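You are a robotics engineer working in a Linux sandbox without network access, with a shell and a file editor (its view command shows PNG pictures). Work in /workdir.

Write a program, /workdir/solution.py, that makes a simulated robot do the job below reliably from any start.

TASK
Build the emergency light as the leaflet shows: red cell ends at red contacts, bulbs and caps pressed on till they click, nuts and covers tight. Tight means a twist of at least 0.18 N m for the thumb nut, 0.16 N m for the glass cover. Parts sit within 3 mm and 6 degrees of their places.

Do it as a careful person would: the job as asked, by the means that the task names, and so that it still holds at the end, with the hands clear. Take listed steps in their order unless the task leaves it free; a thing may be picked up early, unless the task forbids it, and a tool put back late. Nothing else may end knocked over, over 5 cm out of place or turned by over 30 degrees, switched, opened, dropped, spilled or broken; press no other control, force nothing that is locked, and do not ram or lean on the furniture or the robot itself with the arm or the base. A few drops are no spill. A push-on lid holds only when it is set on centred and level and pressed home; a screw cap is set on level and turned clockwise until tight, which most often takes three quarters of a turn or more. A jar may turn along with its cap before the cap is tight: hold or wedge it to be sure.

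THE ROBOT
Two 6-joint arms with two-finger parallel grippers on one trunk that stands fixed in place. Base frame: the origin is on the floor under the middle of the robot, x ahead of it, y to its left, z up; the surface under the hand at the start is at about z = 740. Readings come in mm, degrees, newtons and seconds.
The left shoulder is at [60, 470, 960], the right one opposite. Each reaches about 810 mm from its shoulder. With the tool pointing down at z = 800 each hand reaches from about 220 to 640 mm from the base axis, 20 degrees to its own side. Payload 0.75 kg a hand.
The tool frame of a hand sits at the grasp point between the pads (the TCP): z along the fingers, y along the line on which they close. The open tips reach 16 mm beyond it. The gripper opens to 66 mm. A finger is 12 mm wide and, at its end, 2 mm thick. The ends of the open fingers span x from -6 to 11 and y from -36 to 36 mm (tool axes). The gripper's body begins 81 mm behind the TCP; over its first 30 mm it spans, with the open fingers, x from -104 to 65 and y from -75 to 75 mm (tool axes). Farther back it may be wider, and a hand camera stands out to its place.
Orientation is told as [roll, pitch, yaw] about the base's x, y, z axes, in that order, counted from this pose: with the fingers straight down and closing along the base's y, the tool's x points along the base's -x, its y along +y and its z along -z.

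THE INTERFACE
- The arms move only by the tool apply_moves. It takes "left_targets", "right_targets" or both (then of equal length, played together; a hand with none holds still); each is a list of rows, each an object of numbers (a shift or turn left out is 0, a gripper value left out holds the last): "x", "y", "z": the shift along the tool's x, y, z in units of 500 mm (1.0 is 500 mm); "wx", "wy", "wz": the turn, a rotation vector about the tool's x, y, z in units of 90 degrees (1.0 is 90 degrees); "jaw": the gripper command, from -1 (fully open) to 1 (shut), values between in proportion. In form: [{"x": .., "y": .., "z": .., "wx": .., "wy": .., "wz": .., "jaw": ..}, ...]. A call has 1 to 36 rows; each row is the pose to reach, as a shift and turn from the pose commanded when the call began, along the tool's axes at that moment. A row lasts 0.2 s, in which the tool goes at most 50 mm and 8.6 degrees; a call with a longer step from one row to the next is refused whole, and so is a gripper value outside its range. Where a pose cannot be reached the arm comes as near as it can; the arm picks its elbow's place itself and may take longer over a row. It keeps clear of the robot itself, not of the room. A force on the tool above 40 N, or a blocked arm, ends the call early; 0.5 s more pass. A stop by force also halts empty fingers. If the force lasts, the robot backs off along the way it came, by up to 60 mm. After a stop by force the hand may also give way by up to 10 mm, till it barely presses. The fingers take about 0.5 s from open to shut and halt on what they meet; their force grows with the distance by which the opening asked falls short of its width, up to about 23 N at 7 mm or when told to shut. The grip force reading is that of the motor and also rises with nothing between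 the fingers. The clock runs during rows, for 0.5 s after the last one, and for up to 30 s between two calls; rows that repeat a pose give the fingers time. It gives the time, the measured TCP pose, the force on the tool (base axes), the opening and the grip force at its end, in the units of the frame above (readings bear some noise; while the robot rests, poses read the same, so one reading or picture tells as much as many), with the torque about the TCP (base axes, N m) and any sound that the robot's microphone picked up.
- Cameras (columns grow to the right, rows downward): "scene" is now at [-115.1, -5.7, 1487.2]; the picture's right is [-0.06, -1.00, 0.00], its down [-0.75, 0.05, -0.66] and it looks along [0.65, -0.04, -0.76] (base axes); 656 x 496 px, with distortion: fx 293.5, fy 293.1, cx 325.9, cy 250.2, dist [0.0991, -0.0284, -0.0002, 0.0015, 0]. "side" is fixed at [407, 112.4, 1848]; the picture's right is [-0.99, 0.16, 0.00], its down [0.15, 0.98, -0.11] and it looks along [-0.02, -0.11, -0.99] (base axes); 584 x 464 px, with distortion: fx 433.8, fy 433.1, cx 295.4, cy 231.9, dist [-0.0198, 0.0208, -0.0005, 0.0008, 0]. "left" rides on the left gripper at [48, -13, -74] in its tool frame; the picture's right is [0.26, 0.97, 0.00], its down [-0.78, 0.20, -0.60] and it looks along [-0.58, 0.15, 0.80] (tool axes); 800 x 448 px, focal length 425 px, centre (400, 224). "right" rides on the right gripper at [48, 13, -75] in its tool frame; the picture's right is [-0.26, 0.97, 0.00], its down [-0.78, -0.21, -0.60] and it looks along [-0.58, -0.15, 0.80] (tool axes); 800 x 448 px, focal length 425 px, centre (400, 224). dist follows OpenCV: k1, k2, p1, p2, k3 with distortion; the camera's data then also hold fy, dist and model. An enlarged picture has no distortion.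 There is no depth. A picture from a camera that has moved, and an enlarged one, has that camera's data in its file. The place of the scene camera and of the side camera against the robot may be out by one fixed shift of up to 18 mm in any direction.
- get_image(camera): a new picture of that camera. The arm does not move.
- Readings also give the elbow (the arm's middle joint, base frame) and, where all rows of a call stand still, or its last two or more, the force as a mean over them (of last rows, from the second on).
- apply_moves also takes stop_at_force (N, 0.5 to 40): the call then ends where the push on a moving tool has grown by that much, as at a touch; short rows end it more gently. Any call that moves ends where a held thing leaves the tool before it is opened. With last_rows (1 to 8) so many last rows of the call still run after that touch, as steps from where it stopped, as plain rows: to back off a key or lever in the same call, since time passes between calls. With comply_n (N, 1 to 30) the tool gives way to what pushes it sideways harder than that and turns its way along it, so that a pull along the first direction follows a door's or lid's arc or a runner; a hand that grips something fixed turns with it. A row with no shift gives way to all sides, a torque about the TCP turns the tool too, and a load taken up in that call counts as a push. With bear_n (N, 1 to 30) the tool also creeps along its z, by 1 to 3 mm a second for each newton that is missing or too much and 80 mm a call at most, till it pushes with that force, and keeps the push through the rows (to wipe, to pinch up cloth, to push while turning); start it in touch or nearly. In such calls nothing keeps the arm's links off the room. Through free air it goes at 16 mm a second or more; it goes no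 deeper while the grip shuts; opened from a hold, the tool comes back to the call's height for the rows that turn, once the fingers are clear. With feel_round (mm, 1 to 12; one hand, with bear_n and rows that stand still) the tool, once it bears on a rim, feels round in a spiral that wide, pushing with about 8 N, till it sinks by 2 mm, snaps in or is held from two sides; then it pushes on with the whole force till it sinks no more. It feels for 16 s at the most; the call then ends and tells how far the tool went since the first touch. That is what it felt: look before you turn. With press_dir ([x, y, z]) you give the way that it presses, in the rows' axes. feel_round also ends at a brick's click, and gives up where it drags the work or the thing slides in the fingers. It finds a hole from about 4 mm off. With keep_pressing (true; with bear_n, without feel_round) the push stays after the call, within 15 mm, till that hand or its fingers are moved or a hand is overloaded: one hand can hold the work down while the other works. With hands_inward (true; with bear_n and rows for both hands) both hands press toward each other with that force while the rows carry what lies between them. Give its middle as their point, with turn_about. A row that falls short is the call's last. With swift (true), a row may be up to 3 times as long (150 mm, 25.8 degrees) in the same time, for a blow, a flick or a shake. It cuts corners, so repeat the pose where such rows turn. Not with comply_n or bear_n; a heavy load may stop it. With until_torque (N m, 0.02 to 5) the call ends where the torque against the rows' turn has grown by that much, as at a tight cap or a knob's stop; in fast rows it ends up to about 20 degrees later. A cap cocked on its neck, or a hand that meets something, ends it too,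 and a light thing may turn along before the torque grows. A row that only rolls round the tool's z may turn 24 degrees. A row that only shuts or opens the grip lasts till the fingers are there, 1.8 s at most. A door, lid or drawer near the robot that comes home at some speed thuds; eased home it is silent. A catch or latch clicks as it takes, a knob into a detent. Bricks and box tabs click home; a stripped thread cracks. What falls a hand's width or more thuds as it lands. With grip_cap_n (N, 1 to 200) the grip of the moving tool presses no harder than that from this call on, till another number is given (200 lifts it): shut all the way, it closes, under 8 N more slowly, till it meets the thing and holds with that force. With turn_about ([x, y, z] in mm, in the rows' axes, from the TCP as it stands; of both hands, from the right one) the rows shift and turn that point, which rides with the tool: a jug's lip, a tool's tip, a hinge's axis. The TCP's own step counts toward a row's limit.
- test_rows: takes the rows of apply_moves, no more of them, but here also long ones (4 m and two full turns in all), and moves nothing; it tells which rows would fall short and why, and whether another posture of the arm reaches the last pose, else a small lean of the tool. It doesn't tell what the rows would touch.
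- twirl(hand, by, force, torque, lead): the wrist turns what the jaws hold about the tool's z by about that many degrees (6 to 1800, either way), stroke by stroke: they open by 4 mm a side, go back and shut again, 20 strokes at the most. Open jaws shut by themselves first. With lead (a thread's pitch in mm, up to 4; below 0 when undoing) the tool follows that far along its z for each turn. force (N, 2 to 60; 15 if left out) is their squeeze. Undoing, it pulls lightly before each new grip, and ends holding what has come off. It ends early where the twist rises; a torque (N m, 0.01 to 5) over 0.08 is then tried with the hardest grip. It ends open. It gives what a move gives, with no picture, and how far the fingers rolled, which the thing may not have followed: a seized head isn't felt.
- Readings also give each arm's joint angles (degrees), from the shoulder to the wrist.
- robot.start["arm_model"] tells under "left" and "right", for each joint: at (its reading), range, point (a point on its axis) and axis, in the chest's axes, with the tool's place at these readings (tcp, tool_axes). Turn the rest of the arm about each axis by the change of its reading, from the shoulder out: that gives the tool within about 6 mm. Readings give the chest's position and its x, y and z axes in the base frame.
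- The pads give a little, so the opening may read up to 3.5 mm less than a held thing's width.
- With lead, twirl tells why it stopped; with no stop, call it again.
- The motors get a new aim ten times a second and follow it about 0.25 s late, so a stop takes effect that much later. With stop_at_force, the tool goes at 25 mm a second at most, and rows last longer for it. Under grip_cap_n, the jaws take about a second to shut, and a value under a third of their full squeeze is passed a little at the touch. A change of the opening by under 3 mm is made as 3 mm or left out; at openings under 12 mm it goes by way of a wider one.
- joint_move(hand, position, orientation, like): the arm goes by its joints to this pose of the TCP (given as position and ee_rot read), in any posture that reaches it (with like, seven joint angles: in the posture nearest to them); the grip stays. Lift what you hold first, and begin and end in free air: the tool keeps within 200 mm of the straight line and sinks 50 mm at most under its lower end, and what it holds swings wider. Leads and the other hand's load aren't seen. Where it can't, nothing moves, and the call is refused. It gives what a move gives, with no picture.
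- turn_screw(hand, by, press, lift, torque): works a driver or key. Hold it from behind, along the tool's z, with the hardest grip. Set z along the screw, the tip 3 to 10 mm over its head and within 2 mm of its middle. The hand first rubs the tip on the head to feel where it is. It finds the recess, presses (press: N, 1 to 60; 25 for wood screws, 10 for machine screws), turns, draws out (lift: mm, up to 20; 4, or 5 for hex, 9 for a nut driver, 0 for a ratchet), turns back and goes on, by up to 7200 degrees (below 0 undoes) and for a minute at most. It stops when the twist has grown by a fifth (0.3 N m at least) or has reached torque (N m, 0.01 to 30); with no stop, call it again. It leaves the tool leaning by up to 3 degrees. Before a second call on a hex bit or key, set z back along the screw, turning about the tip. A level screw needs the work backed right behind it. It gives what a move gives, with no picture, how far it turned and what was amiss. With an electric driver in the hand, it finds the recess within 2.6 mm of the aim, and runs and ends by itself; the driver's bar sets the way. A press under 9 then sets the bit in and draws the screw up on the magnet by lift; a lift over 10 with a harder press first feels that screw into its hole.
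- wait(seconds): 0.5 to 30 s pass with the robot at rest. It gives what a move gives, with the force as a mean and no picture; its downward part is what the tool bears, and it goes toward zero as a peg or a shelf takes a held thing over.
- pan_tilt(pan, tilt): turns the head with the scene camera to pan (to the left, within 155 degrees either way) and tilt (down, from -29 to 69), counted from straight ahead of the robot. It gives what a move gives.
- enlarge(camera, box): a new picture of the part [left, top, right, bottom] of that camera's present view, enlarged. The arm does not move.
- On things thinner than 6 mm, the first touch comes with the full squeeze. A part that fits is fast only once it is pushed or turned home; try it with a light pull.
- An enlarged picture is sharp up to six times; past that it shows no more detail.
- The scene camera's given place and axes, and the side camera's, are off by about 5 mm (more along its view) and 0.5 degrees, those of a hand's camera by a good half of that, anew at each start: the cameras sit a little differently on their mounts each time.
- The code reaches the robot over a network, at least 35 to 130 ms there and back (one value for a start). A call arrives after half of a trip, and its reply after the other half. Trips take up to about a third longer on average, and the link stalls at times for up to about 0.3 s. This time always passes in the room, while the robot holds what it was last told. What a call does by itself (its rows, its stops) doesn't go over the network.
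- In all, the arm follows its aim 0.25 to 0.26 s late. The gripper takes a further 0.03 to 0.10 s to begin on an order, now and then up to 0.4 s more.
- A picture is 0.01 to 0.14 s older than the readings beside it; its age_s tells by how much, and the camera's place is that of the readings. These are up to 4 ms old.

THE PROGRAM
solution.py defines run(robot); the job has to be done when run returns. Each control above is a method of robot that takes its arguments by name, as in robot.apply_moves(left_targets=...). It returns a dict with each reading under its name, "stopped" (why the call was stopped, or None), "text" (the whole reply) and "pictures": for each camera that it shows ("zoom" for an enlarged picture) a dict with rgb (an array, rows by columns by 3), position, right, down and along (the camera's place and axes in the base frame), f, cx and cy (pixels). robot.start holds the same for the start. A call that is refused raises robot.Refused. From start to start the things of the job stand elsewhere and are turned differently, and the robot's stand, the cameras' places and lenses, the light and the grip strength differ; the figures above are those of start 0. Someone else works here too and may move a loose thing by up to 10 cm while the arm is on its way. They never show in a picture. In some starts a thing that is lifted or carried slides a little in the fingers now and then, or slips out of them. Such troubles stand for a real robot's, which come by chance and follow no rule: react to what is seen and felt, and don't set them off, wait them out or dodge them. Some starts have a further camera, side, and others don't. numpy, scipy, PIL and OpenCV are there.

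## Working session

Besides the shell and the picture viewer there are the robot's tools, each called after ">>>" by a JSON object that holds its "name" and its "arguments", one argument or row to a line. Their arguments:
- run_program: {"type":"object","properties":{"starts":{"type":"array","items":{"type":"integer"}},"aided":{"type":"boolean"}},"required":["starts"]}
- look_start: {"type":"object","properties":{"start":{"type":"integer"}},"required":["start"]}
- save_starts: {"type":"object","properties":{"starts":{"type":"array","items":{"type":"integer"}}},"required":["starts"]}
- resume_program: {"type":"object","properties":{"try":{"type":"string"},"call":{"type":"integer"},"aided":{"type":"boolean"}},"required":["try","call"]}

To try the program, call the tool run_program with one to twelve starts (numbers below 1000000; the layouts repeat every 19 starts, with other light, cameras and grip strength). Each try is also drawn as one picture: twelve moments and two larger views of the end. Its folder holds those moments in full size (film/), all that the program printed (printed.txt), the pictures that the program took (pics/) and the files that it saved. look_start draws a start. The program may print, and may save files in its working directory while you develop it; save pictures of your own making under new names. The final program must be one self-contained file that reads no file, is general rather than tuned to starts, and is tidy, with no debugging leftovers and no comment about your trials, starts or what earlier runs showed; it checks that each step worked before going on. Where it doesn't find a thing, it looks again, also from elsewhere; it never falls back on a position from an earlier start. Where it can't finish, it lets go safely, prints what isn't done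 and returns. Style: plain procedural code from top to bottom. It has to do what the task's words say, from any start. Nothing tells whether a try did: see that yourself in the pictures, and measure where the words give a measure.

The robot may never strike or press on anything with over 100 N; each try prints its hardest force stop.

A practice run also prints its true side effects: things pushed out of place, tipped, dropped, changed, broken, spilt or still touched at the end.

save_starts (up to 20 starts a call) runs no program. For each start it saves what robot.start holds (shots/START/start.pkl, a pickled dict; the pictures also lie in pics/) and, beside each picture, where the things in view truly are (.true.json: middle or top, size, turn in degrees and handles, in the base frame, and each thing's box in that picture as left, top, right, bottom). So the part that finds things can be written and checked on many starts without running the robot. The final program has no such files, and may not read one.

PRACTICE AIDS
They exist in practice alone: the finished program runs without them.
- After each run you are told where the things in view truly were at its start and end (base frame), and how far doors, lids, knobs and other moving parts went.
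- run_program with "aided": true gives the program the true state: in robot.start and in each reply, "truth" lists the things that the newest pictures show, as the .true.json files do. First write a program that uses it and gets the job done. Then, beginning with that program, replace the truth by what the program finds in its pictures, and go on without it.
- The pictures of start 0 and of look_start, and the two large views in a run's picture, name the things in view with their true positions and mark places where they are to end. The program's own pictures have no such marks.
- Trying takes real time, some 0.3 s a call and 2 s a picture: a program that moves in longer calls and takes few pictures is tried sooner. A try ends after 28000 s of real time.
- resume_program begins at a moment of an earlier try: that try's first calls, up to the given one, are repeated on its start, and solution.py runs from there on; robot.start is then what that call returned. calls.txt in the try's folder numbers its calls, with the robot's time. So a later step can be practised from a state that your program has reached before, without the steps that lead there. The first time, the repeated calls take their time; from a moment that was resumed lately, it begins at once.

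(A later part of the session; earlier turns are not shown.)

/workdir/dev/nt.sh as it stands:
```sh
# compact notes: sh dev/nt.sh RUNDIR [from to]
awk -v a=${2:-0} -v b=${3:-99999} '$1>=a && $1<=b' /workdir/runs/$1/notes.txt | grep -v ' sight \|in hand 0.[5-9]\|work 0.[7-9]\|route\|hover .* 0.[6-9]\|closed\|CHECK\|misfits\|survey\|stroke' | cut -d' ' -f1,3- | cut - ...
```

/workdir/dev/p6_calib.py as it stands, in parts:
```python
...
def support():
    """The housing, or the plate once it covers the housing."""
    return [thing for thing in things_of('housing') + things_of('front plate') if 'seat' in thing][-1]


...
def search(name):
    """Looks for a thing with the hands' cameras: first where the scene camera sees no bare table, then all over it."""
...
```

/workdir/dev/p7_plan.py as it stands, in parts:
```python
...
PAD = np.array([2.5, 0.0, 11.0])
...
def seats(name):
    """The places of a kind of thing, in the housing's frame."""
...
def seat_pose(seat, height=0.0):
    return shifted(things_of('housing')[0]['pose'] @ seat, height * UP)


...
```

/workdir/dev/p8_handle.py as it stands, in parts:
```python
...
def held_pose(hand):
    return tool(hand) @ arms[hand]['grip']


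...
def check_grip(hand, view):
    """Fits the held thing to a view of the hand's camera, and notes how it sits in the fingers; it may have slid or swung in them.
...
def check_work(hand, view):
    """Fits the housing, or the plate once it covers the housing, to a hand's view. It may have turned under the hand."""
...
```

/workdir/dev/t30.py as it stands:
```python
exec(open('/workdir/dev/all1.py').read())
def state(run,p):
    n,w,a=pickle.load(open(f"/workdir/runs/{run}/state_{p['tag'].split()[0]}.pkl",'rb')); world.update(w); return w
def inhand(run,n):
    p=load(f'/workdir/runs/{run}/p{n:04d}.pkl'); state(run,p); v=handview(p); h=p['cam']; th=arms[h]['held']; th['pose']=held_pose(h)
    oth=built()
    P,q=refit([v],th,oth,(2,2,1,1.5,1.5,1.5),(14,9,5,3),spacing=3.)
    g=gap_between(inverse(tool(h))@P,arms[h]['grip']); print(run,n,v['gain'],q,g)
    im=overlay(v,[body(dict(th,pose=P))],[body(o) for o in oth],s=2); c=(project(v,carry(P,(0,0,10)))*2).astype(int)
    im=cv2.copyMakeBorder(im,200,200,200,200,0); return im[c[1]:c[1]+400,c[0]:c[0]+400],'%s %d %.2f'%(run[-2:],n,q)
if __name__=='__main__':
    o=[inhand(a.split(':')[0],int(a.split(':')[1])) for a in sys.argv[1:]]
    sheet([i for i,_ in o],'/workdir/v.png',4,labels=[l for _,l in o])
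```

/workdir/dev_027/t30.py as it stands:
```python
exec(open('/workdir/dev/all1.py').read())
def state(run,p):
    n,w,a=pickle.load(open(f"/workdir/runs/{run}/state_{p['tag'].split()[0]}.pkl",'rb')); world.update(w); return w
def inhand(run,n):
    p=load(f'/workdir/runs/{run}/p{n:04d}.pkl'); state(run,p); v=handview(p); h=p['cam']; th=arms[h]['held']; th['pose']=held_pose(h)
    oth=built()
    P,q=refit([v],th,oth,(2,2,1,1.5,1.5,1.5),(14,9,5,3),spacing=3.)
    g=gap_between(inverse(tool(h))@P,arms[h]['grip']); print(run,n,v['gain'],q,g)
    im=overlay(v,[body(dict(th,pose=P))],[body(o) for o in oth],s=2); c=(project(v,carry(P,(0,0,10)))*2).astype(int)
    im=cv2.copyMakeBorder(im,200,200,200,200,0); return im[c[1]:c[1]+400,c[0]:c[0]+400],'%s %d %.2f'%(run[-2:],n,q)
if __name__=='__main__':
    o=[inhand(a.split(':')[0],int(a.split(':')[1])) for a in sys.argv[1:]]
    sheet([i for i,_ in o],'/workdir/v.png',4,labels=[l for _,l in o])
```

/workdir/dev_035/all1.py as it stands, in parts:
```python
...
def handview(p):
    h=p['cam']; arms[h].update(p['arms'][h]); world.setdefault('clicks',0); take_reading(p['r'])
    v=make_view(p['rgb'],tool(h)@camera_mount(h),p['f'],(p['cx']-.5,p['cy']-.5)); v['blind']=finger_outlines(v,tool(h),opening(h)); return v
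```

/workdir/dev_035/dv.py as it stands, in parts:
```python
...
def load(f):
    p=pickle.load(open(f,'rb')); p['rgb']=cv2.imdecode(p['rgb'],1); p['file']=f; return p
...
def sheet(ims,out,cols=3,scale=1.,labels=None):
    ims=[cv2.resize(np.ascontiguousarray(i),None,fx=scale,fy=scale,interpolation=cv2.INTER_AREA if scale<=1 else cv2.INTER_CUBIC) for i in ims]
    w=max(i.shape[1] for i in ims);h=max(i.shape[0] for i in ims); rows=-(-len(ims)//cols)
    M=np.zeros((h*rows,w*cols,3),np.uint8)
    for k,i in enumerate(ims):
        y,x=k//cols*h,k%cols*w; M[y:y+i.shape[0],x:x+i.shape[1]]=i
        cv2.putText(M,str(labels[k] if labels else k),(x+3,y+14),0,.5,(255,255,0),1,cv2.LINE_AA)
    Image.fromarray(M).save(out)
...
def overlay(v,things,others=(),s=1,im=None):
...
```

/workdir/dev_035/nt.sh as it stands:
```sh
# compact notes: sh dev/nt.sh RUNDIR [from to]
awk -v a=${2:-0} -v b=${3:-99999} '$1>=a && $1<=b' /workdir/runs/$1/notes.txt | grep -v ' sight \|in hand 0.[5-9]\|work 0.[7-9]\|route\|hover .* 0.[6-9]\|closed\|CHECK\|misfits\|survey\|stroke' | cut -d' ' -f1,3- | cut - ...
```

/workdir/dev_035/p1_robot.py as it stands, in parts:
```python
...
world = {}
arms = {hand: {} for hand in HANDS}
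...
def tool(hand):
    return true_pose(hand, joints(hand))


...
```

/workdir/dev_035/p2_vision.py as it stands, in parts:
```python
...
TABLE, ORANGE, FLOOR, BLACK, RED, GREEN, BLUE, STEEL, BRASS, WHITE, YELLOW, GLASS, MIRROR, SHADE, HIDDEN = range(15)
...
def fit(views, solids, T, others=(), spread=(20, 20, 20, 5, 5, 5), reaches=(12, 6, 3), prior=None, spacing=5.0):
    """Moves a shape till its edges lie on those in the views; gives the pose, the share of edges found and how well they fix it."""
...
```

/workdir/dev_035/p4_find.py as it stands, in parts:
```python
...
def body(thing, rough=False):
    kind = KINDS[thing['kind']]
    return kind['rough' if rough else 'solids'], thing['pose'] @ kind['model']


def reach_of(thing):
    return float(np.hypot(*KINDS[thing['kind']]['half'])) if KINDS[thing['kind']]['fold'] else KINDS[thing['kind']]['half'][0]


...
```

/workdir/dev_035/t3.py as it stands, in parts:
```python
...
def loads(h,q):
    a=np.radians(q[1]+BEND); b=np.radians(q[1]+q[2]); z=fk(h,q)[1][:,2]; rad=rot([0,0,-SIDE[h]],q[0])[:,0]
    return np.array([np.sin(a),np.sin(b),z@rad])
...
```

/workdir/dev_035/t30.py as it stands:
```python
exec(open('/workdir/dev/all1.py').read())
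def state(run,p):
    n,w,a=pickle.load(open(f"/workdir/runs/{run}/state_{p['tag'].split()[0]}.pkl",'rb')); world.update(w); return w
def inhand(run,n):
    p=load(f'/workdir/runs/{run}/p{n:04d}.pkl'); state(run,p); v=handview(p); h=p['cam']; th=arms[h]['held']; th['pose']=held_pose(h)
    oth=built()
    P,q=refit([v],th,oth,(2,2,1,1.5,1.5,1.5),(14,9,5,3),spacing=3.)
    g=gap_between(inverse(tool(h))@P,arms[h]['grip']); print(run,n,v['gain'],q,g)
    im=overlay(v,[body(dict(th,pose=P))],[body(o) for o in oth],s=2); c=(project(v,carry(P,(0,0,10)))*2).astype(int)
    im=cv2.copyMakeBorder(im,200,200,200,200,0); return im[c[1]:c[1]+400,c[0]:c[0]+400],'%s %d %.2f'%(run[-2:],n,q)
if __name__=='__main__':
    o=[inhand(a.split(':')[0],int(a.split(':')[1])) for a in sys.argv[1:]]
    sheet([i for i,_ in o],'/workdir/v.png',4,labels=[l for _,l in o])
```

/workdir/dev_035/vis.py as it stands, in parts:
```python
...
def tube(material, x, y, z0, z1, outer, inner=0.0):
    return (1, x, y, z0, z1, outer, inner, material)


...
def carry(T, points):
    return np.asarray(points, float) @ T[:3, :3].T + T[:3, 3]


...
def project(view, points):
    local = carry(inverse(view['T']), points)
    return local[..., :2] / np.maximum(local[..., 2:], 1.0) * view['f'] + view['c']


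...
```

```bash
cd /workdir && awk '$1>=385 && $1<=470' runs/036_start41/notes.txt | cut -c1-150 | grep -v "survey\|route" | head -50; echo; sh dev/nt.sh 036_start45 430 560 | head -50
```

```text
393 t677 twists [0.0 18.3 8.3 11.3 16.7 27.3 22.7 37.0] 24.40
396 t681 ===== thumb nut left relay 5.25 0.00 [313.4 150.9] [300.0 -20.0] [63.1 53.4 62.5 1.9 61.8 16.2]
399 t684 hover thumb nut 0.91 [0.4 0.5 0.9 -0.0 0.0 -0.0]
403 t689 closed 25.00 25.60 [1.1 -0.7 -1.4 -0.3 -0.0 0.2] 32.10
405 t690 in hand 0.82 [-0.6 -0.5 0.9 -0.1 1.3 0.0] 25.00 4 0.00 0
410 t696 down [0.6 2.1 -2.1 0.4 0.1 0.1]
413 t699 ===== thumb nut right  1.17 0.00 [300.6 -17.9] [395.6 -111.5] [45.8 37.6 82.5 2.9 57.7 -7.3]
420 t715 hover thumb nut 0.73 [0.5 -0.1 -0.9 0.0 0.0 0.0]
424 t720 closed 24.30 25.60 [-0.4 1.5 0.9 0.3 0.1 -0.1] 32.50
426 t721 in hand 0.81 [-0.1 0.0 -0.1 0.3 0.6 -0.0] 24.30 4 0.00 0
429 t724 work 0.91 [-1.4 0.1 0.3 -0.1 -0.0 -0.0]
432 t726 work 0.87 [-0.2 0.6 -0.4 0.0 -0.0 0.1]
434 t729 in 0 [-0.2 -0.2 15.0 0.0 0.2 -0.1] [0.2 1.2 10.1 0.2 0.1 -0.1] [-2.0 -2.6 12.3]
436 t730 work 0.84 [0.5 -0.1 0.3 -0.0 -0.0 -0.1]
439 t733 in 1 [0.6 -1.1 14.7 -0.1 -0.1 -0.2] [3.1 1.3 10.8 0.4 -0.6 0.1] [-0.7 -2.8 12.6]
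441 t734 in hand 0.70 [1.2 -0.2 0.2 -0.2 8.5 0.0] 24.30 44 0.67 2
441 t734 work 0.89 [-0.2 -0.2 -0.1 -0.0 0.0 0.0]
444 t739 in 2 [-0.0 0.5 15.4 0.4 0.3 -0.0] [2.6 0.4 11.1 0.3 -0.7 -0.2] [-0.1 -1.1 13.4]
445 t756 felt [0.8 -14.8 -5.2 1.1 -0.9 0.3]
447 t757 in hand 0.66 [-4.4 -1.6 2.3 -0.7 -26.9 -0.1] 24.20 92 0.18 2
447 t757 work 0.90 [-0.0 -0.0 0.3 -0.1 0.0 -0.0]
450 t765 in 3 [-0.1 0.1 15.2 0.0 0.0 0.3] [0.7 1.2 5.0 0.1 0.0 0.1] [1.4 1.2 5.6]
452 t768 stroke 159.89 5.54 [-4.6 -1.4 8.9 -26.5 -42.6] -0.01 False
455 t773 work 0.69 [0.2 0.7 -0.9 -0.0 -0.1 -0.1]
457 t777 TROUBLE the right hand has no proper hold of the thumb nut
466 t794 work 0.91 [0.2 0.7 -0.7 0.0 -0.1 0.0]
469 t797 closed 5.10 25.60 [0.6 -0.5 0.1 0.1 -0.1 -0.1] 31.70
469 t797 TROUBLE the right hand has no proper hold of the thumb nut

434 twists [0.0 21.3 23.7 24.7 30.7] 24.30
437 ===== green cap right relay 7.72 8.00 [241.2 -316.2] [300.0 -20.0] [61.8 52.4 65.1 0.7 68.5 1.1]
450 down [1.2 1.0 -0.8 -0.0 -0.1 -0.2]
453 ===== green cap left  2.10 0.00 [301.2 -19.0] [413.6 148.9] [41.4 34.8 84.8 2.1 60.0 0.9]
471 in 0 [-1.1 -0.4 8.8 0.1 0.1 -0.3] [1.2 -1.4 2.9 -0.2 -0.2 -0.1] [-1.6 1.4 7.6]
479 touch left 0.07 [-1.1 0.2 -3.3 -0.1 0.1 0.0] [0.9 -1.2 5.0]
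480 press 7 [-2.2 1.8 -6.2] [3.5 -4.1 6.6] False
481 press 12 [-2.1 1.7 -6.4] [-0.7 0.6 10.3] False
482 press 17 [-2.1 1.7 -6.4] [4.4 -4.7 16.5] False
483 press 22 [-2.0 1.8 -6.5] [6.6 -6.0 24.8] False
484 press 27 [-2.0 1.7 -6.6] [6.4 -5.8 27.7] False
491 touch left 0.01 [-2.3 0.8 -5.4 0.4 0.4 -0.1] [-5.1 4.4 1.8]
492 press 7 [-1.7 1.5 -4.3] [3.2 -2.9 7.7] False
493 press 12 [-1.7 1.5 -4.3] [3.1 -2.7 13.8] False
494 press 17 [-1.6 1.4 -4.4] [-5.0 4.1 19.7] False
495 press 22 [-1.6 1.4 -4.4] [-5.7 4.4 24.5] False
496 press 27 [-1.6 1.4 -4.5] [1.7 -0.7 29.5] False
503 touch left 0.01 [-1.4 0.0 -2.7 0.3 0.3 -0.1] [0.3 -0.6 3.4]
504 press 7 [-3.3 2.7 -7.0] [-0.9 0.8 6.1] False
506 TROUBLE the green cap has not clicked
514 ===== green cap left relay 7.41 0.00 [414.0 148.7] [320.0 310.0] [30.7 20.5 129.7 2.1 29.5 1.1]
516 hover green cap 0.46 [-5.5 0.1 8.9 -0.0 -0.0 -0.0]
516 TROUBLE the green cap is not where it was
526 search [460.0 190.0 740.0] 18
528 search [460.0 190.0 740.0] 18
530 search [460.0 0.0 740.0] 18
532 search [460.0 0.0 740.0] 18
535 search [640.0 -190.0 740.0] 18
537 search [640.0 -190.0 740.0] 18
540 search [460.0 380.0 740.0] 18
542 search [460.0 380.0 740.0] 18
544 search [280.0 190.0 740.0] 18
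546 search [280.0 190.0 740.0] 18
549 search [280.0 -190.0 740.0] 18
551 search [280.0 -190.0 740.0] 18
554 search [280.0 0.0 740.0] 18
556 search [280.0 0.0 740.0] 18
559 search [460.0 -190.0 740.0] 18
```

```bash
cd /workdir && export OMP_NUM_THREADS=1; ls runs/036_start38/p01[2-5]* | tr '\n' ' '; python - <<'E'
import json
L=[json.loads(l) for l in open(f'/workdir/runs/036_start38/log.jsonl')]
for d in L:
    if 131<=d['n']<=158 and 'r' in d and 'left_position' in d['r']:
        h='left'; r=d['r']; print('  ',d['n'],d['name'][:5],r['time'],r[h+'_position'],r[h+'_finger_gap'],r[h+'_gripper_force'],str(r.get('stopped'))[:20],r.get('heard'))
E
cat > dev/t47.py <<'E'
exec(open('/workdir/dev/t30.py').read().split("if __name__")[0])
ims=[];lab=[]
for a in sys.argv[1:]:
    run,n=a.split(':'); p=load(f'/workdir/runs/{run}/p{int(n):04d}.pkl'); state(run,p); v=handview(p); h=p['cam']; th=arms[h]['held']
    world['things']=p['things']
    if th: th['pose']=held_pose(h)
    c=tool(h)[:3,3]; im=overlay(dict(v,plain=.6),[body(o) for o in world['things'] if np.linalg.norm(o['pose'][:2,3]-c[:2])<reach_of(o)+60],s=1); ims.append(im); lab.append(a[-8:])
sheet(ims,'/workdir/v.png',2,1. if len(ims)<=4 else .9,lab)
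E
python dev/t47.py 036_start38:131 036_start38:146
```

```text
runs/036_start38/p0120.pkl runs/036_start38/p0127.pkl runs/036_start38/p0131.pkl runs/036_start38/p0142.pkl runs/036_start38/p0143.pkl runs/036_start38/p0144.pkl runs/036_start38/p0146.pkl runs/036_start38/p0157.pkl runs/036_start38/p0158.pkl runs/036_start38/p0159.pkl    132 apply 261.8 [498.9, 252.7, 783.7] 66.0 0.0 None None
   133 apply 263.0 [499.4, 252.8, 764.9] 65.2 0.1 None None
   134 apply 264.0 [499.3, 252.8, 765.0] 65.8 0.1 None None
   135 apply 265.0 [499.2, 252.6, 765.0] 65.8 0.0 None None
   136 apply 266.4 [497.0, 253.3, 762.8] 32.4 23.8 None None
   137 apply 267.4 [496.6, 253.2, 762.8] 31.6 21.7 None None
   138 apply 268.7 [496.6, 253.1, 762.9] 31.4 21.5 None None
   139 apply 270.4 [493.0, 255.7, 792.9] 25.4 0.0 stopped in row 3 (le None
   140 apply 271.8 [496.9, 253.9, 843.9] 25.4 0.1 None None
   141 apply 276.8 [266.6, 697.2, 957.8] 25.4 0.1 None None
   145 apply 286.6 [496.8, 242.0, 795.3] 50.4 0.0 None None
   147 apply 287.9 [496.7, 242.5, 784.3] 30.4 0.0 None None
   148 apply 288.8 [493.7, 243.6, 782.0] 30.4 0.1 None None
   149 apply 289.8 [493.8, 244.0, 765.3] 30.4 0.1 None None
   150 apply 290.9 [496.7, 243.4, 764.2] 30.4 0.0 None None
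   151 apply 291.8 [495.3, 242.6, 763.3] 30.4 0.1 None None
   152 apply 293.2 [494.9, 242.6, 763.0] 25.2 24.8 None None
   153 apply 294.2 [494.6, 242.6, 763.0] 25.2 24.9 None None
   154 apply 295.8 [494.6, 242.7, 763.1] 25.2 24.1 None None
   155 apply 297.0 [492.9, 243.6, 798.3] 25.2 25.2 None None
   156 apply 301.2 [267.3, 696.8, 958.3] 25.2 25.1 None None
```

View /workdir/v.png

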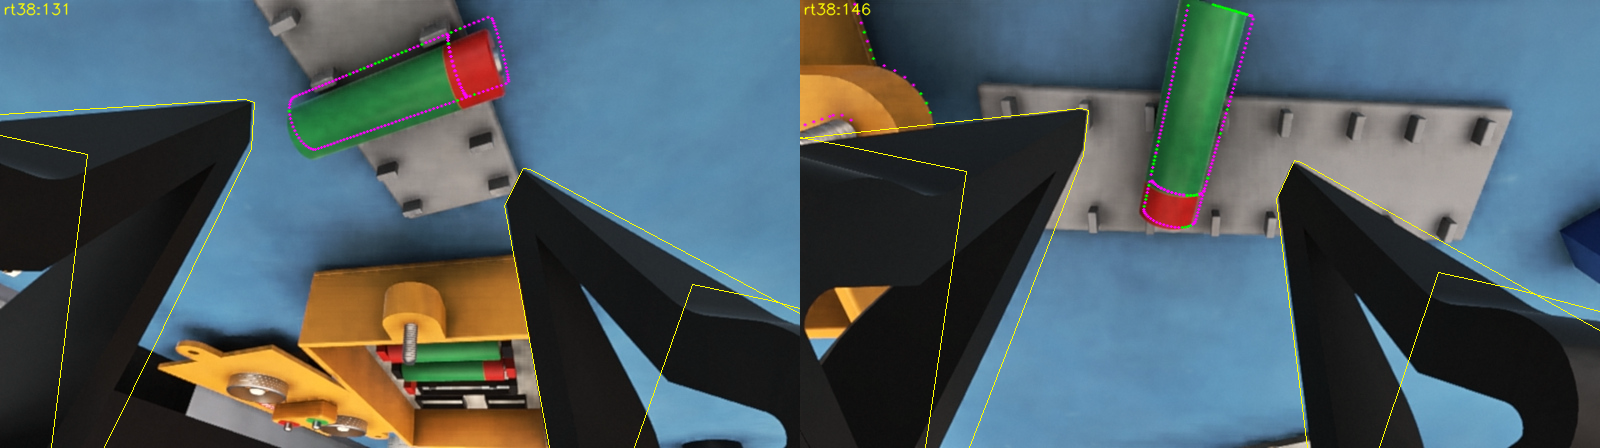

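```bash
cd /workdir && export OMP_NUM_THREADS=1; cat > dev/t48.py <<'E'
exec(open('/workdir/dev/t30.py').read().split("if __name__")[0])
ims=[];lab=[]
def note(*a): pass
for a in sys.argv[1:]:
    run,n=a.split(':'); p=load(f'/workdir/runs/{run}/p{int(n):04d}.pkl'); state(run,p); v=handview(p); h=p['cam']; th=arms[h]['held']
    world['things']=p['things']
    if th: check_grip(h,v)
    try: check_work(h,v)
    except Trouble: pass
    c=tool(h)[:3,3]; im=overlay(dict(v,plain=.6),[body(o) for o in world['things'] if np.linalg.norm(o['pose'][:2,3]-c[:2])<reach_of(o)+60],s=2)
    c=(project(v,carry(tool(h),PAD))*2).astype(int); im=cv2.copyMakeBorder(im,400,400,400,400,0); ims.append(im[c[1]+70:c[1]+550,c[0]+200:c[0]+600]); lab.append(a[-8:])
sheet(ims,'/workdir/v.png',4,1.,lab)
E
ls runs/036_start45/p04[5-9]* | cut -c19- | tr '\n' ' '; python dev/t48.py 036_start41:{429,432,436,441} 036_start45:{465,468,476,488} 2>&1 | tail -3
```

```text
0458.pkl 0465.pkl 0468.pkl 0470.pkl 0476.pkl 0488.pkl 
```

View /workdir/v.png

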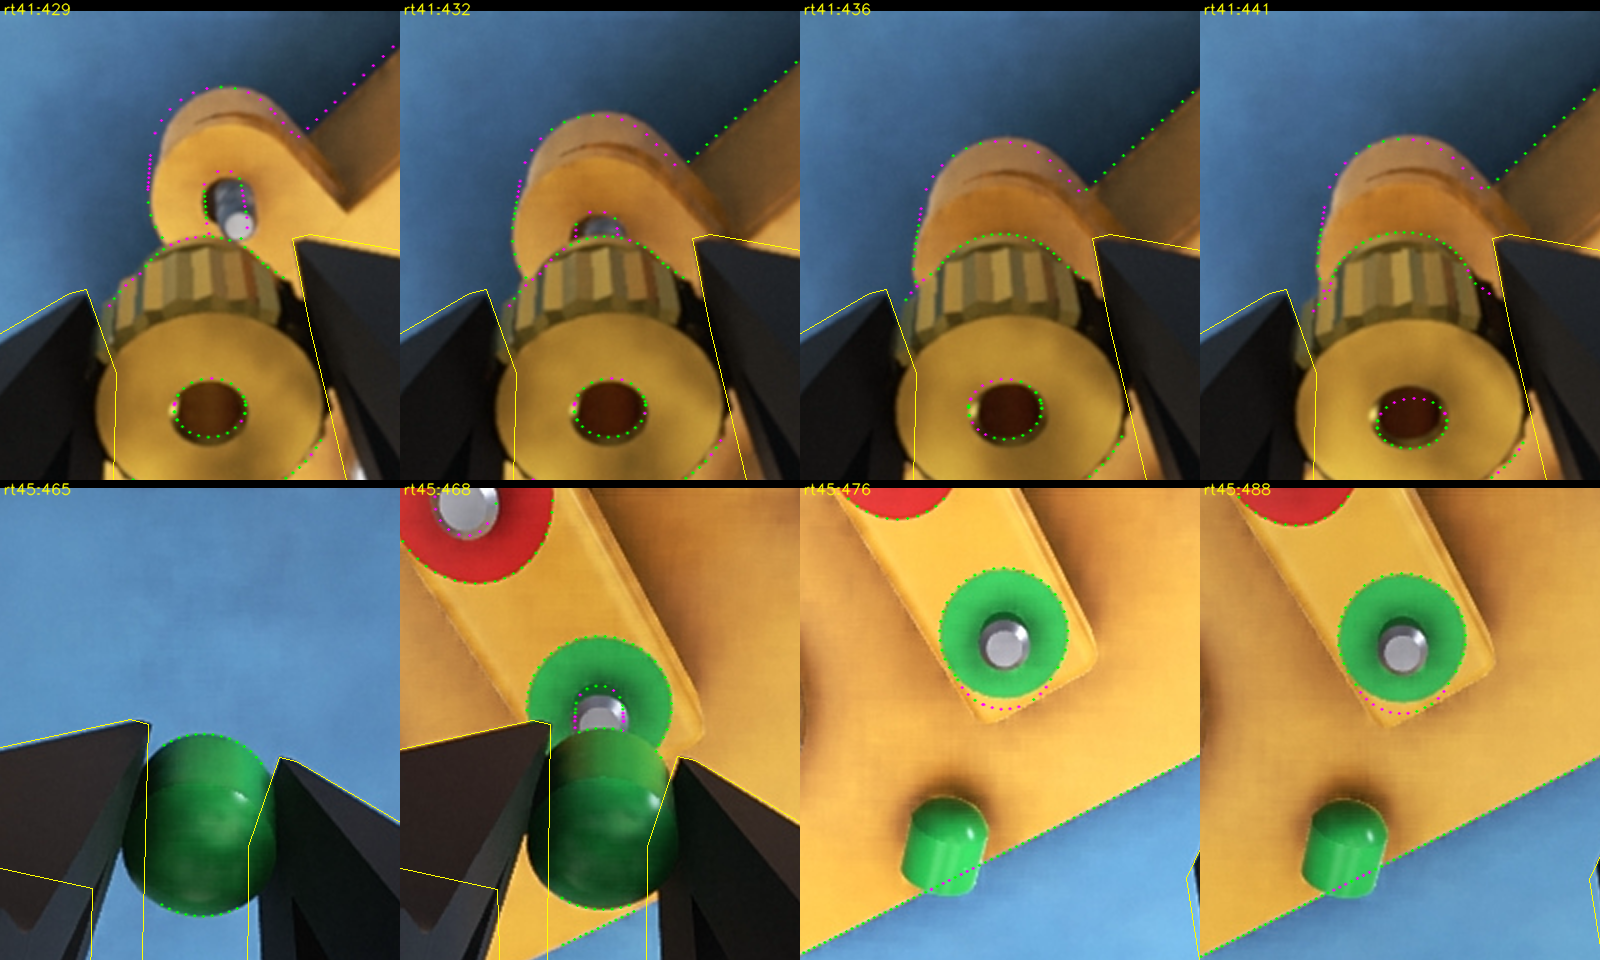

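```bash
cd /workdir && awk '$1>=453 && $1<=480' runs/036_start45/notes.txt | cut -c1-150; python - runs/034* runs/035* runs/036* <<'E'
import sys,re,collections,numpy as np
R=collections.defaultdict(list)
for d in sys.argv[1:]:
  blocks=[]
  for l in open(d+'/notes.txt'):
    if '=====' in l: blocks.append([l])
    elif blocks: blocks[-1].append(l)
  for b in blocks:
    k=b[0].split()[3]; o=[]
    if k not in('green','red','thumb','bulb'): continue
    for l in b:
        m=re.search(r' in \d \[(.*?)\] \[(.*?)\]',l)
        if m: a=np.array(m[1].split(),float); g=np.array(m[2].split(),float); o.append('%.1f'%g[2])
        m=re.search(r' touch \w+ \S+ \[(.*?)\]',l)
        if m: o.append('t%.1f'%float(m[1].split()[2]))
        if 'press' in l and 'True' in l: o.append('P'+l.split()[3])
    if o: R[k].append(','.join(o))
for k,v in R.items(): print(k,' '.join(v))
E
```

```text
453 t743 ===== green cap left  2.10 0.00 [301.2 -19.0] [413.6 148.9] [41.4 34.8 84.8 2.1 60.0 0.9]
454 t750 route 3 22.12
458 t758 hover green cap 0.92 [0.8 -0.5 0.4 0.0 -0.0 -0.0]
463 t764 closed 14.80 15.60 [-0.6 0.3 -2.1 0.1 -0.0 0.1] 32.80
465 t765 in hand 0.89 [-0.6 0.5 -0.8 -0.1 0.2 0.0] 14.80 4 0.00 0
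465 t765 route 2 17.39
468 t768 in hand 0.85 [0.3 -0.1 0.8 -0.1 -0.1 0.0] 14.40 1 0.60 2
468 t768 work 0.85 [0.5 -0.3 0.1 -0.1 0.3 -0.1]
470 t770 work 0.86 [-0.1 0.0 0.1 0.0 0.0 -0.0]
471 t771 in 0 [-1.1 -0.4 8.8 0.1 0.1 -0.3] [1.2 -1.4 2.9 -0.2 -0.2 -0.1] [-1.6 1.4 7.6]
476 t776 work 0.93 [0.1 0.0 -0.2 -0.0 -0.1 -0.0]
479 t780 touch left 0.07 [-1.1 0.2 -3.3 -0.1 0.1 0.0] [0.9 -1.2 5.0]
480 t781 press 7 [-2.2 1.8 -6.2] [3.5 -4.1 6.6] False
thumb 6.5 6.9 6.4 7.5 10.2,7.3 7.3 5.9 6.1 5.6 6.4 9.8,6.5 10.7,6.0 5.9 6.6 6.2 5.3 6.0 7.0 6.5 6.3 6.4 6.2 5.7 5.8 5.9 7.8 5.2 6.3 6.1 6.5 5.7 5.5 6.0 6.1 7.1 10.1,10.8,11.1,5.0 10.9,6.6 6.4 6.3 7.6 5.8 6.4 6.8 6.0 5.5 6.6 7.0 7.0
green 0.5,t0.9,P7 1.1,t1.0,P7 0.4,t1.5,P7 -0.1 -0.4 0.4,t0.4 0.4,t1.3,P7 0.6,t-0.0 0.4,t1.6,P7 0.1,t0.2 2.2,t0.2 1.0,t0.1 -0.3,t0.9,P7 0.2,t0.6,P7 0.2,t0.9,P12 -0.1,t1.4,P7 0.4,t0.5,P7 1.7,t0.1 0.1,t1.1,P7 2.9,t-3.3,t-5.4,t-2.7 1.4,t-0.1 2.1,t1.0,P7 0.8
red 0.6 1.9,t2.3,P7 3.7,1.6 4.3,0.4 -1.5,t1.7,P7 0.5,t2.4,P7 1.3,t2.4 4.2,0.9,t2.4,P7 1.7 1.6,t2.4 1.4,t3.0,P7 -1.3,t4.4,t2.3,P7 1.2 1.2 1.1 1.9,t2.1 2.1 1.0,t2.6,P7 4.0,1.6,t2.8,P7 6.2,1.7,t2.6,P7 1.0,t2.6,P7 2.0,t2.7
bulb 0.1,t1.2,P17 0.5,t0.3,P12 0.6,t1.8,P12 0.0,t1.5,P17 0.1,t1.9,P12 1.3,t2.1,P12 1.2,t1.7,P12 0.8,t0.7,P12 0.3,t1.5,P12 1.0,t1.3,P12 0.8,t4.6,P17 0.1,t1.1,P12 0.5,t2.4,P12 1.4,t2.0,P12 1.2,t0.5,P12 1.4,t1.6,P12 1.2,t2.1,P12 1.6,t1.7,P17 0.1,t2.5,P17 0.2,t1.9,P12 6.3,5.8,7.2,t2.2,P12 4.4,5.5,1.5,t2.0,P12 0.6,t1.8,P12 0.0,t1.8,P12 0.3,t1.8,P12 -0.4,t1.5,P12 1.0,t0.6,P7 6.4,1.7,t1.5,P12 6.1,1.5,t1.7,P12 0.1,t1.9,P12 0.4,t1.8,P12 0.5,t2.0,P12 1.0,t1.3,P12 0.2,t1.2,P12 5.5,7.8,1.0,t1.6,P17 6.3,2.3,t1.9,P12 0.8,t1.3,P12 0.5,t2.3,P12 -1.0,t1.8,P12 6.5,1.1,t1.5,P12 1.5,t2.2,P12 1.9,t0.7,P12 8.6,1.6,t2.8,P17 -0.4,t2.5,P12
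```

```bash
cd /workdir && export OMP_NUM_THREADS=1; grep -h felt runs/03[4-6]*/notes.txt | cut -c1-80; cat > dev/t49.py <<'E'
exec(open('/workdir/dev/t30.py').read().split("if __name__")[0])
import re
def note(*a): pass
ims=[];lab=[]
STUD=np.array([tube(STEEL,0,0,5,11.8,3)],float)
for d in sys.argv[1:]:
    run=os.path.basename(d); lines=open(d+'/notes.txt').read().split('\n')
    for i,l in enumerate(lines):
        if '===== thumb' in l and 'relay' not in l and 'shift' not in l:
            w=next((x for x in lines[i+1:] if ' work ' in x),None); ins=next((x for x in lines[i+1:] if ' in 0 ' in x),None)
            p=load(f'{d}/p{int(w.split()[0]):04d}.pkl'); state(run,p); v=handview(p); h=p['cam']; world['things']=p['things']; th=arms[h]['held']
            if not th: continue
            arms[h].setdefault('imprint',None); check_grip(h,v); check_work(h,v)
            S=min((seat_pose(s) for s in seats('thumb nut')),key=lambda T:np.linalg.norm(T[:3,3]-tool(h)[:3,3]))
            oth=[body(support()),body(th)]
            T,q,_=fit([dict(v,plain=.6)],STUD,S,oth,(1.2,1.2,.1,.1,.1,.1),(6,4,3),spacing=1.5)
            off=(T-S)[:2,3]; b,a=[np.array(x.split(),float) for x in re.findall(r'\[(.*?)\]',ins)[:2]]
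            print(run[-2:],h[0],'q%.2f'%q,'stud',off.round(1),'before',(b[:2]-off).round(1),'%.1f'%np.linalg.norm(b[:2]-off),'after',(a[:2]-off).round(1),'z',a[2])
            im=overlay(dict(v,plain=.6),[(STUD,T)],oth,s=4); c=(project(v,carry(S,(0,0,7)))*4).astype(int); im=cv2.copyMakeBorder(im,200,200,200,200,0); ims.append(im[c[1]+100:c[1]+300,c[0]+120:c[0]+280]); lab.append(run[-2:])
sheet(ims,'/workdir/v.png',10,1.,lab)
E
python dev/t49.py runs/035* runs/036*
```

```text
243 t382 felt [0.3 -0.7 1.3 0.1 0.4 0.3]
159 t293 felt [3.8 1.2 4.1 -1.9 -1.9 -1.4]
317 t582 felt [-7.1 -0.0 1.6 -2.3 -4.1 -0.2]
363 t662 felt [-1.0 1.1 -0.2 2.0 -3.1 1.4]
159 t318 felt [1.2 -0.5 3.5 -0.8 -1.4 1.2]
165 t340 felt [0.4 -0.0 2.8 0.3 -0.2 1.4]
171 t361 felt [0.3 0.4 1.5 -1.4 -2.2 -1.0]
494 t792 felt [0.2 -0.7 1.9 -1.1 -0.9 -0.6]
202 t333 felt [-1.7 -0.6 2.4 -1.8 -2.3 0.5]
240 t390 felt [-1.4 -1.0 3.2 -0.2 -0.2 0.7]
246 t411 felt [-1.8 -0.9 1.7 -1.0 -0.9 1.2]
230 t351 felt [-1.6 0.1 2.5 0.0 -0.0 0.8]
236 t373 felt [-1.9 -2.0 6.4 -1.5 -1.7 0.4]
445 t756 felt [0.8 -14.8 -5.2 1.1 -0.9 0.3]
21 l q0.76 stud [-0.3 -0.3] before [ 0.3 -0.6] 0.7 after [-0.1 -0. ] z 5.9
21 r q0.68 stud [ 0.1 -0.5] before [-0.3  1. ] 1.1 after [0.4 0.6] z 6.6
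23 l q0.47 stud [0.  0.1] before [-0.4 -0.1] 0.5 after [-0.9  0.5] z 6.2
23 r q0.77 stud [-1.   0.4] before [ 1.2 -1.3] 1.8 after [0.2 0.2] z 5.3
26 l q0.81 stud [ 0.2 -0.7] before [-0.4  1.1] 1.2 after [ 0.4 -0.1] z 6.0
26 l q0.71 stud [-0.1  0.4] before [ 0.8 -0.4] 0.9 after [ 0.2 -0.8] z 7.0
29 l q0.46 stud [-0.2 -0.3] before [-0.7  0.6] 1.0 after [-0.6 -0.8] z 6.5
29 l q0.76 stud [-0.6 -0.2] before [0.3 0.6] 0.7 after [ 0.3 -0.5] z 6.3
31 l q0.67 stud [-0.1 -0.6] before [-0.5 -0.5] 0.8 after [ 0.1 -0.4] z 6.4
31 l q0.50 stud [ 0.1 -0.2] before [-0.6 -0.4] 0.7 after [-2.2 -0.4] z 6.2
32 l q0.66 stud [-0.2 -0.4] before [0.  0.9] 0.9 after [0. 0.] z 5.7
32 r q0.67 stud [-0.4  0.1] before [0.2 1.5] 1.5 after [-0.5 -0.2] z 5.8
33 l q0.82 stud [-0.3 -0.9] before [-0.8  1.3] 1.5 after [0.6 0.6] z 5.9
33 l q0.76 stud [-0.6 -0.3] before [-0.2  0.7] 0.7 after [-0.5 -0.2] z 7.8
34 l q0.38 stud [-0. -0.] before [-0.1  0.4] 0.4 after [-0.8 -0.7] z 5.2
34 l q0.65 stud [-0.5 -0.4] before [0.5 0.6] 0.8 after [ 0.7 -0.2] z 6.3
35 l q0.38 stud [0.2 0.2] before [-0.7 -0.2] 0.7 after [-0.6 -0.6] z 6.1
35 l q0.78 stud [-0.7 -0.3] before [0.2 0.1] 0.2 after [-0.2 -0.1] z 6.5
36 l q0.56 stud [-0.2 -0. ] before [-0.1  0.1] 0.2 after [-0.3  0.2] z 5.7
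36 r q0.39 stud [-0.  -0.3] before [-0.8  1. ] 1.2 after [-0.5  1. ] z 5.5Traceback (most recent call last):
  File "/workdir/dev/t49.py", line 11, in <module>
    p=load(f'{d}/p{int(w.split()[0]):04d}.pkl'); state(run,p); v=handview(p); h=p['cam']; world['things']=p['things']; th=arms[h]['held']
                                                                 ~~~~~~~~^^^
  File "<string>", line 20, in handview
KeyError: 'scene'
```

View /workdir/v.png

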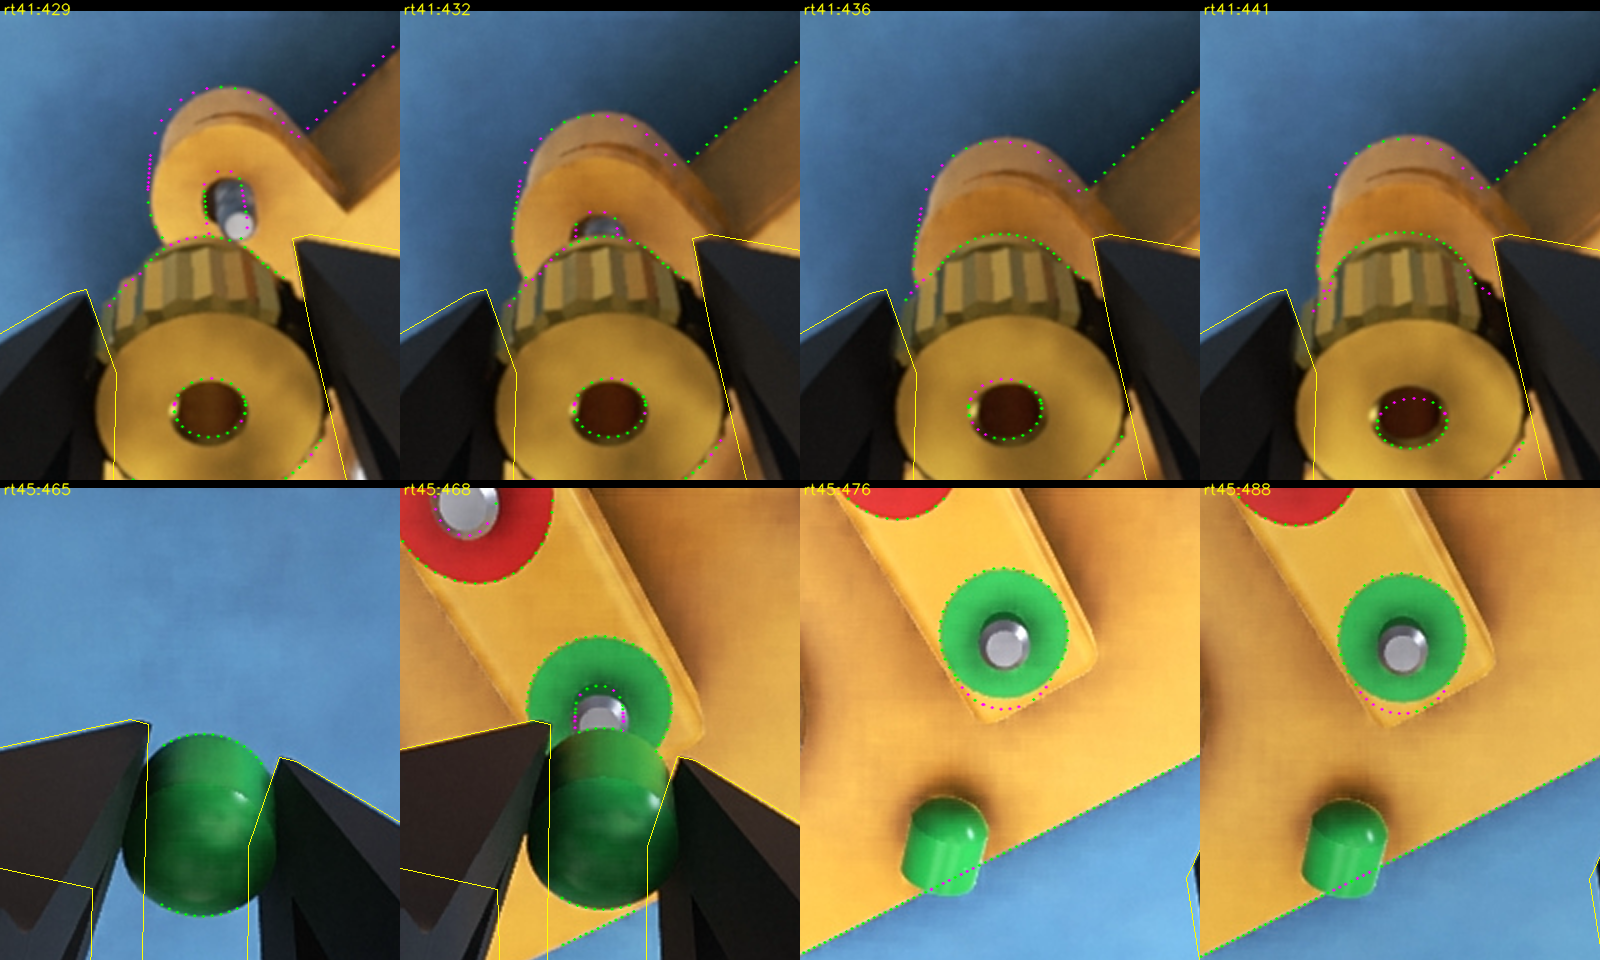

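```bash
cd /workdir; ls dev | head -100; wc -l dev/p*.py solution.py; cat dev/mk.sh; cat dev/ed.py; cat dev/nt.sh
```

```text
all0.py
all1.py
base0.py
dv.py
e1.py
e10.py
e11.py
e12.py
e13.py
e14.py
e15.py
e16.py
e17.py
e18.py
e19.py
e2.py
e20.py
e21.py
e3.py
e4.py
e5.py
e6.py
e7.py
e8.py
e9.py
ed.py
full.py
h5.py
harness.py
jl.py
kin.py
mk.sh
models0.py
mv.py
nt.sh
p1_robot.py
p2_vision.py
p3_shapes.py
p4_find.py
p5_room.py
p6_calib.py
p7_plan.py
p8_handle.py
p9_job.py
pv.py
sh.py
t1.py
t10.py
t11.py
t12.py
t13.py
t14.py
t15.py
t16.py
t17.py
t18.py
t19.py
t2.py
t20.py
t21.py
t22.py
t23.py
t24.py
t25.py
t26.py
t27.py
t28.py
t29.py
t3.py
t30.py
t31.py
t32.py
t33.py
t34.py
t35.py
t36.py
t37.py
t38.py
t39.py
t4.py
t40.py
t41.py
t42.py
t43.py
t44.py
t45.py
t46.py
t47.py
t48.py
t49.py
t5.py
t6.py
t7.py
t8.py
t9.py
tw.sh
vis.py
   322 dev/p1_robot.py
   231 dev/p2_vision.py
    70 dev/p3_shapes.py
   166 dev/p4_find.py
   145 dev/p5_room.py
   202 dev/p6_calib.py
   247 dev/p7_plan.py
   367 dev/p8_handle.py
   158 dev/p9_job.py
     7 dev/pv.py
  1963 solution.py
  3878 total
cd /workdir; cat dev/p[0-9]_*.py dev/harness.py dev/$1.py > solution.py; python -m pyflakes solution.py 2>/dev/null | head; python -c "import ast;ast.parse(open('/workdir/solution.py').read())"
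def sub(f,a,b):
    f='/workdir/dev/'+[g for g in __import__('os').listdir('/workdir/dev') if g.startswith(f+'_') or g==f][0]
    s=open(f).read(); assert s.count(a)==1,(f,a,s.count(a)); open(f,'w').write(s.replace(a,b))
def cut(f,a,b,new):
    f='/workdir/dev/'+[g for g in __import__('os').listdir('/workdir/dev') if g.startswith(f+'_') or g==f][0]
    s=open(f).read(); assert s.count(a)==1,(f,a,s.count(a)); i=s.index(a); j=s.index(b,i) if b else len(s); open(f,'w').write(s[:i]+new+s[j:])
# compact notes: sh dev/nt.sh RUNDIR [from to]
awk -v a=${2:-0} -v b=${3:-99999} '$1>=a && $1<=b' /workdir/runs/$1/notes.txt | grep -v ' sight \|in hand 0.[5-9]\|work 0.[7-9]\|route\|hover .* 0.[6-9]\|closed\|CHECK\|misfits\|survey\|stroke' | cut -d' ' -f1,3- | cut -c1-150
```

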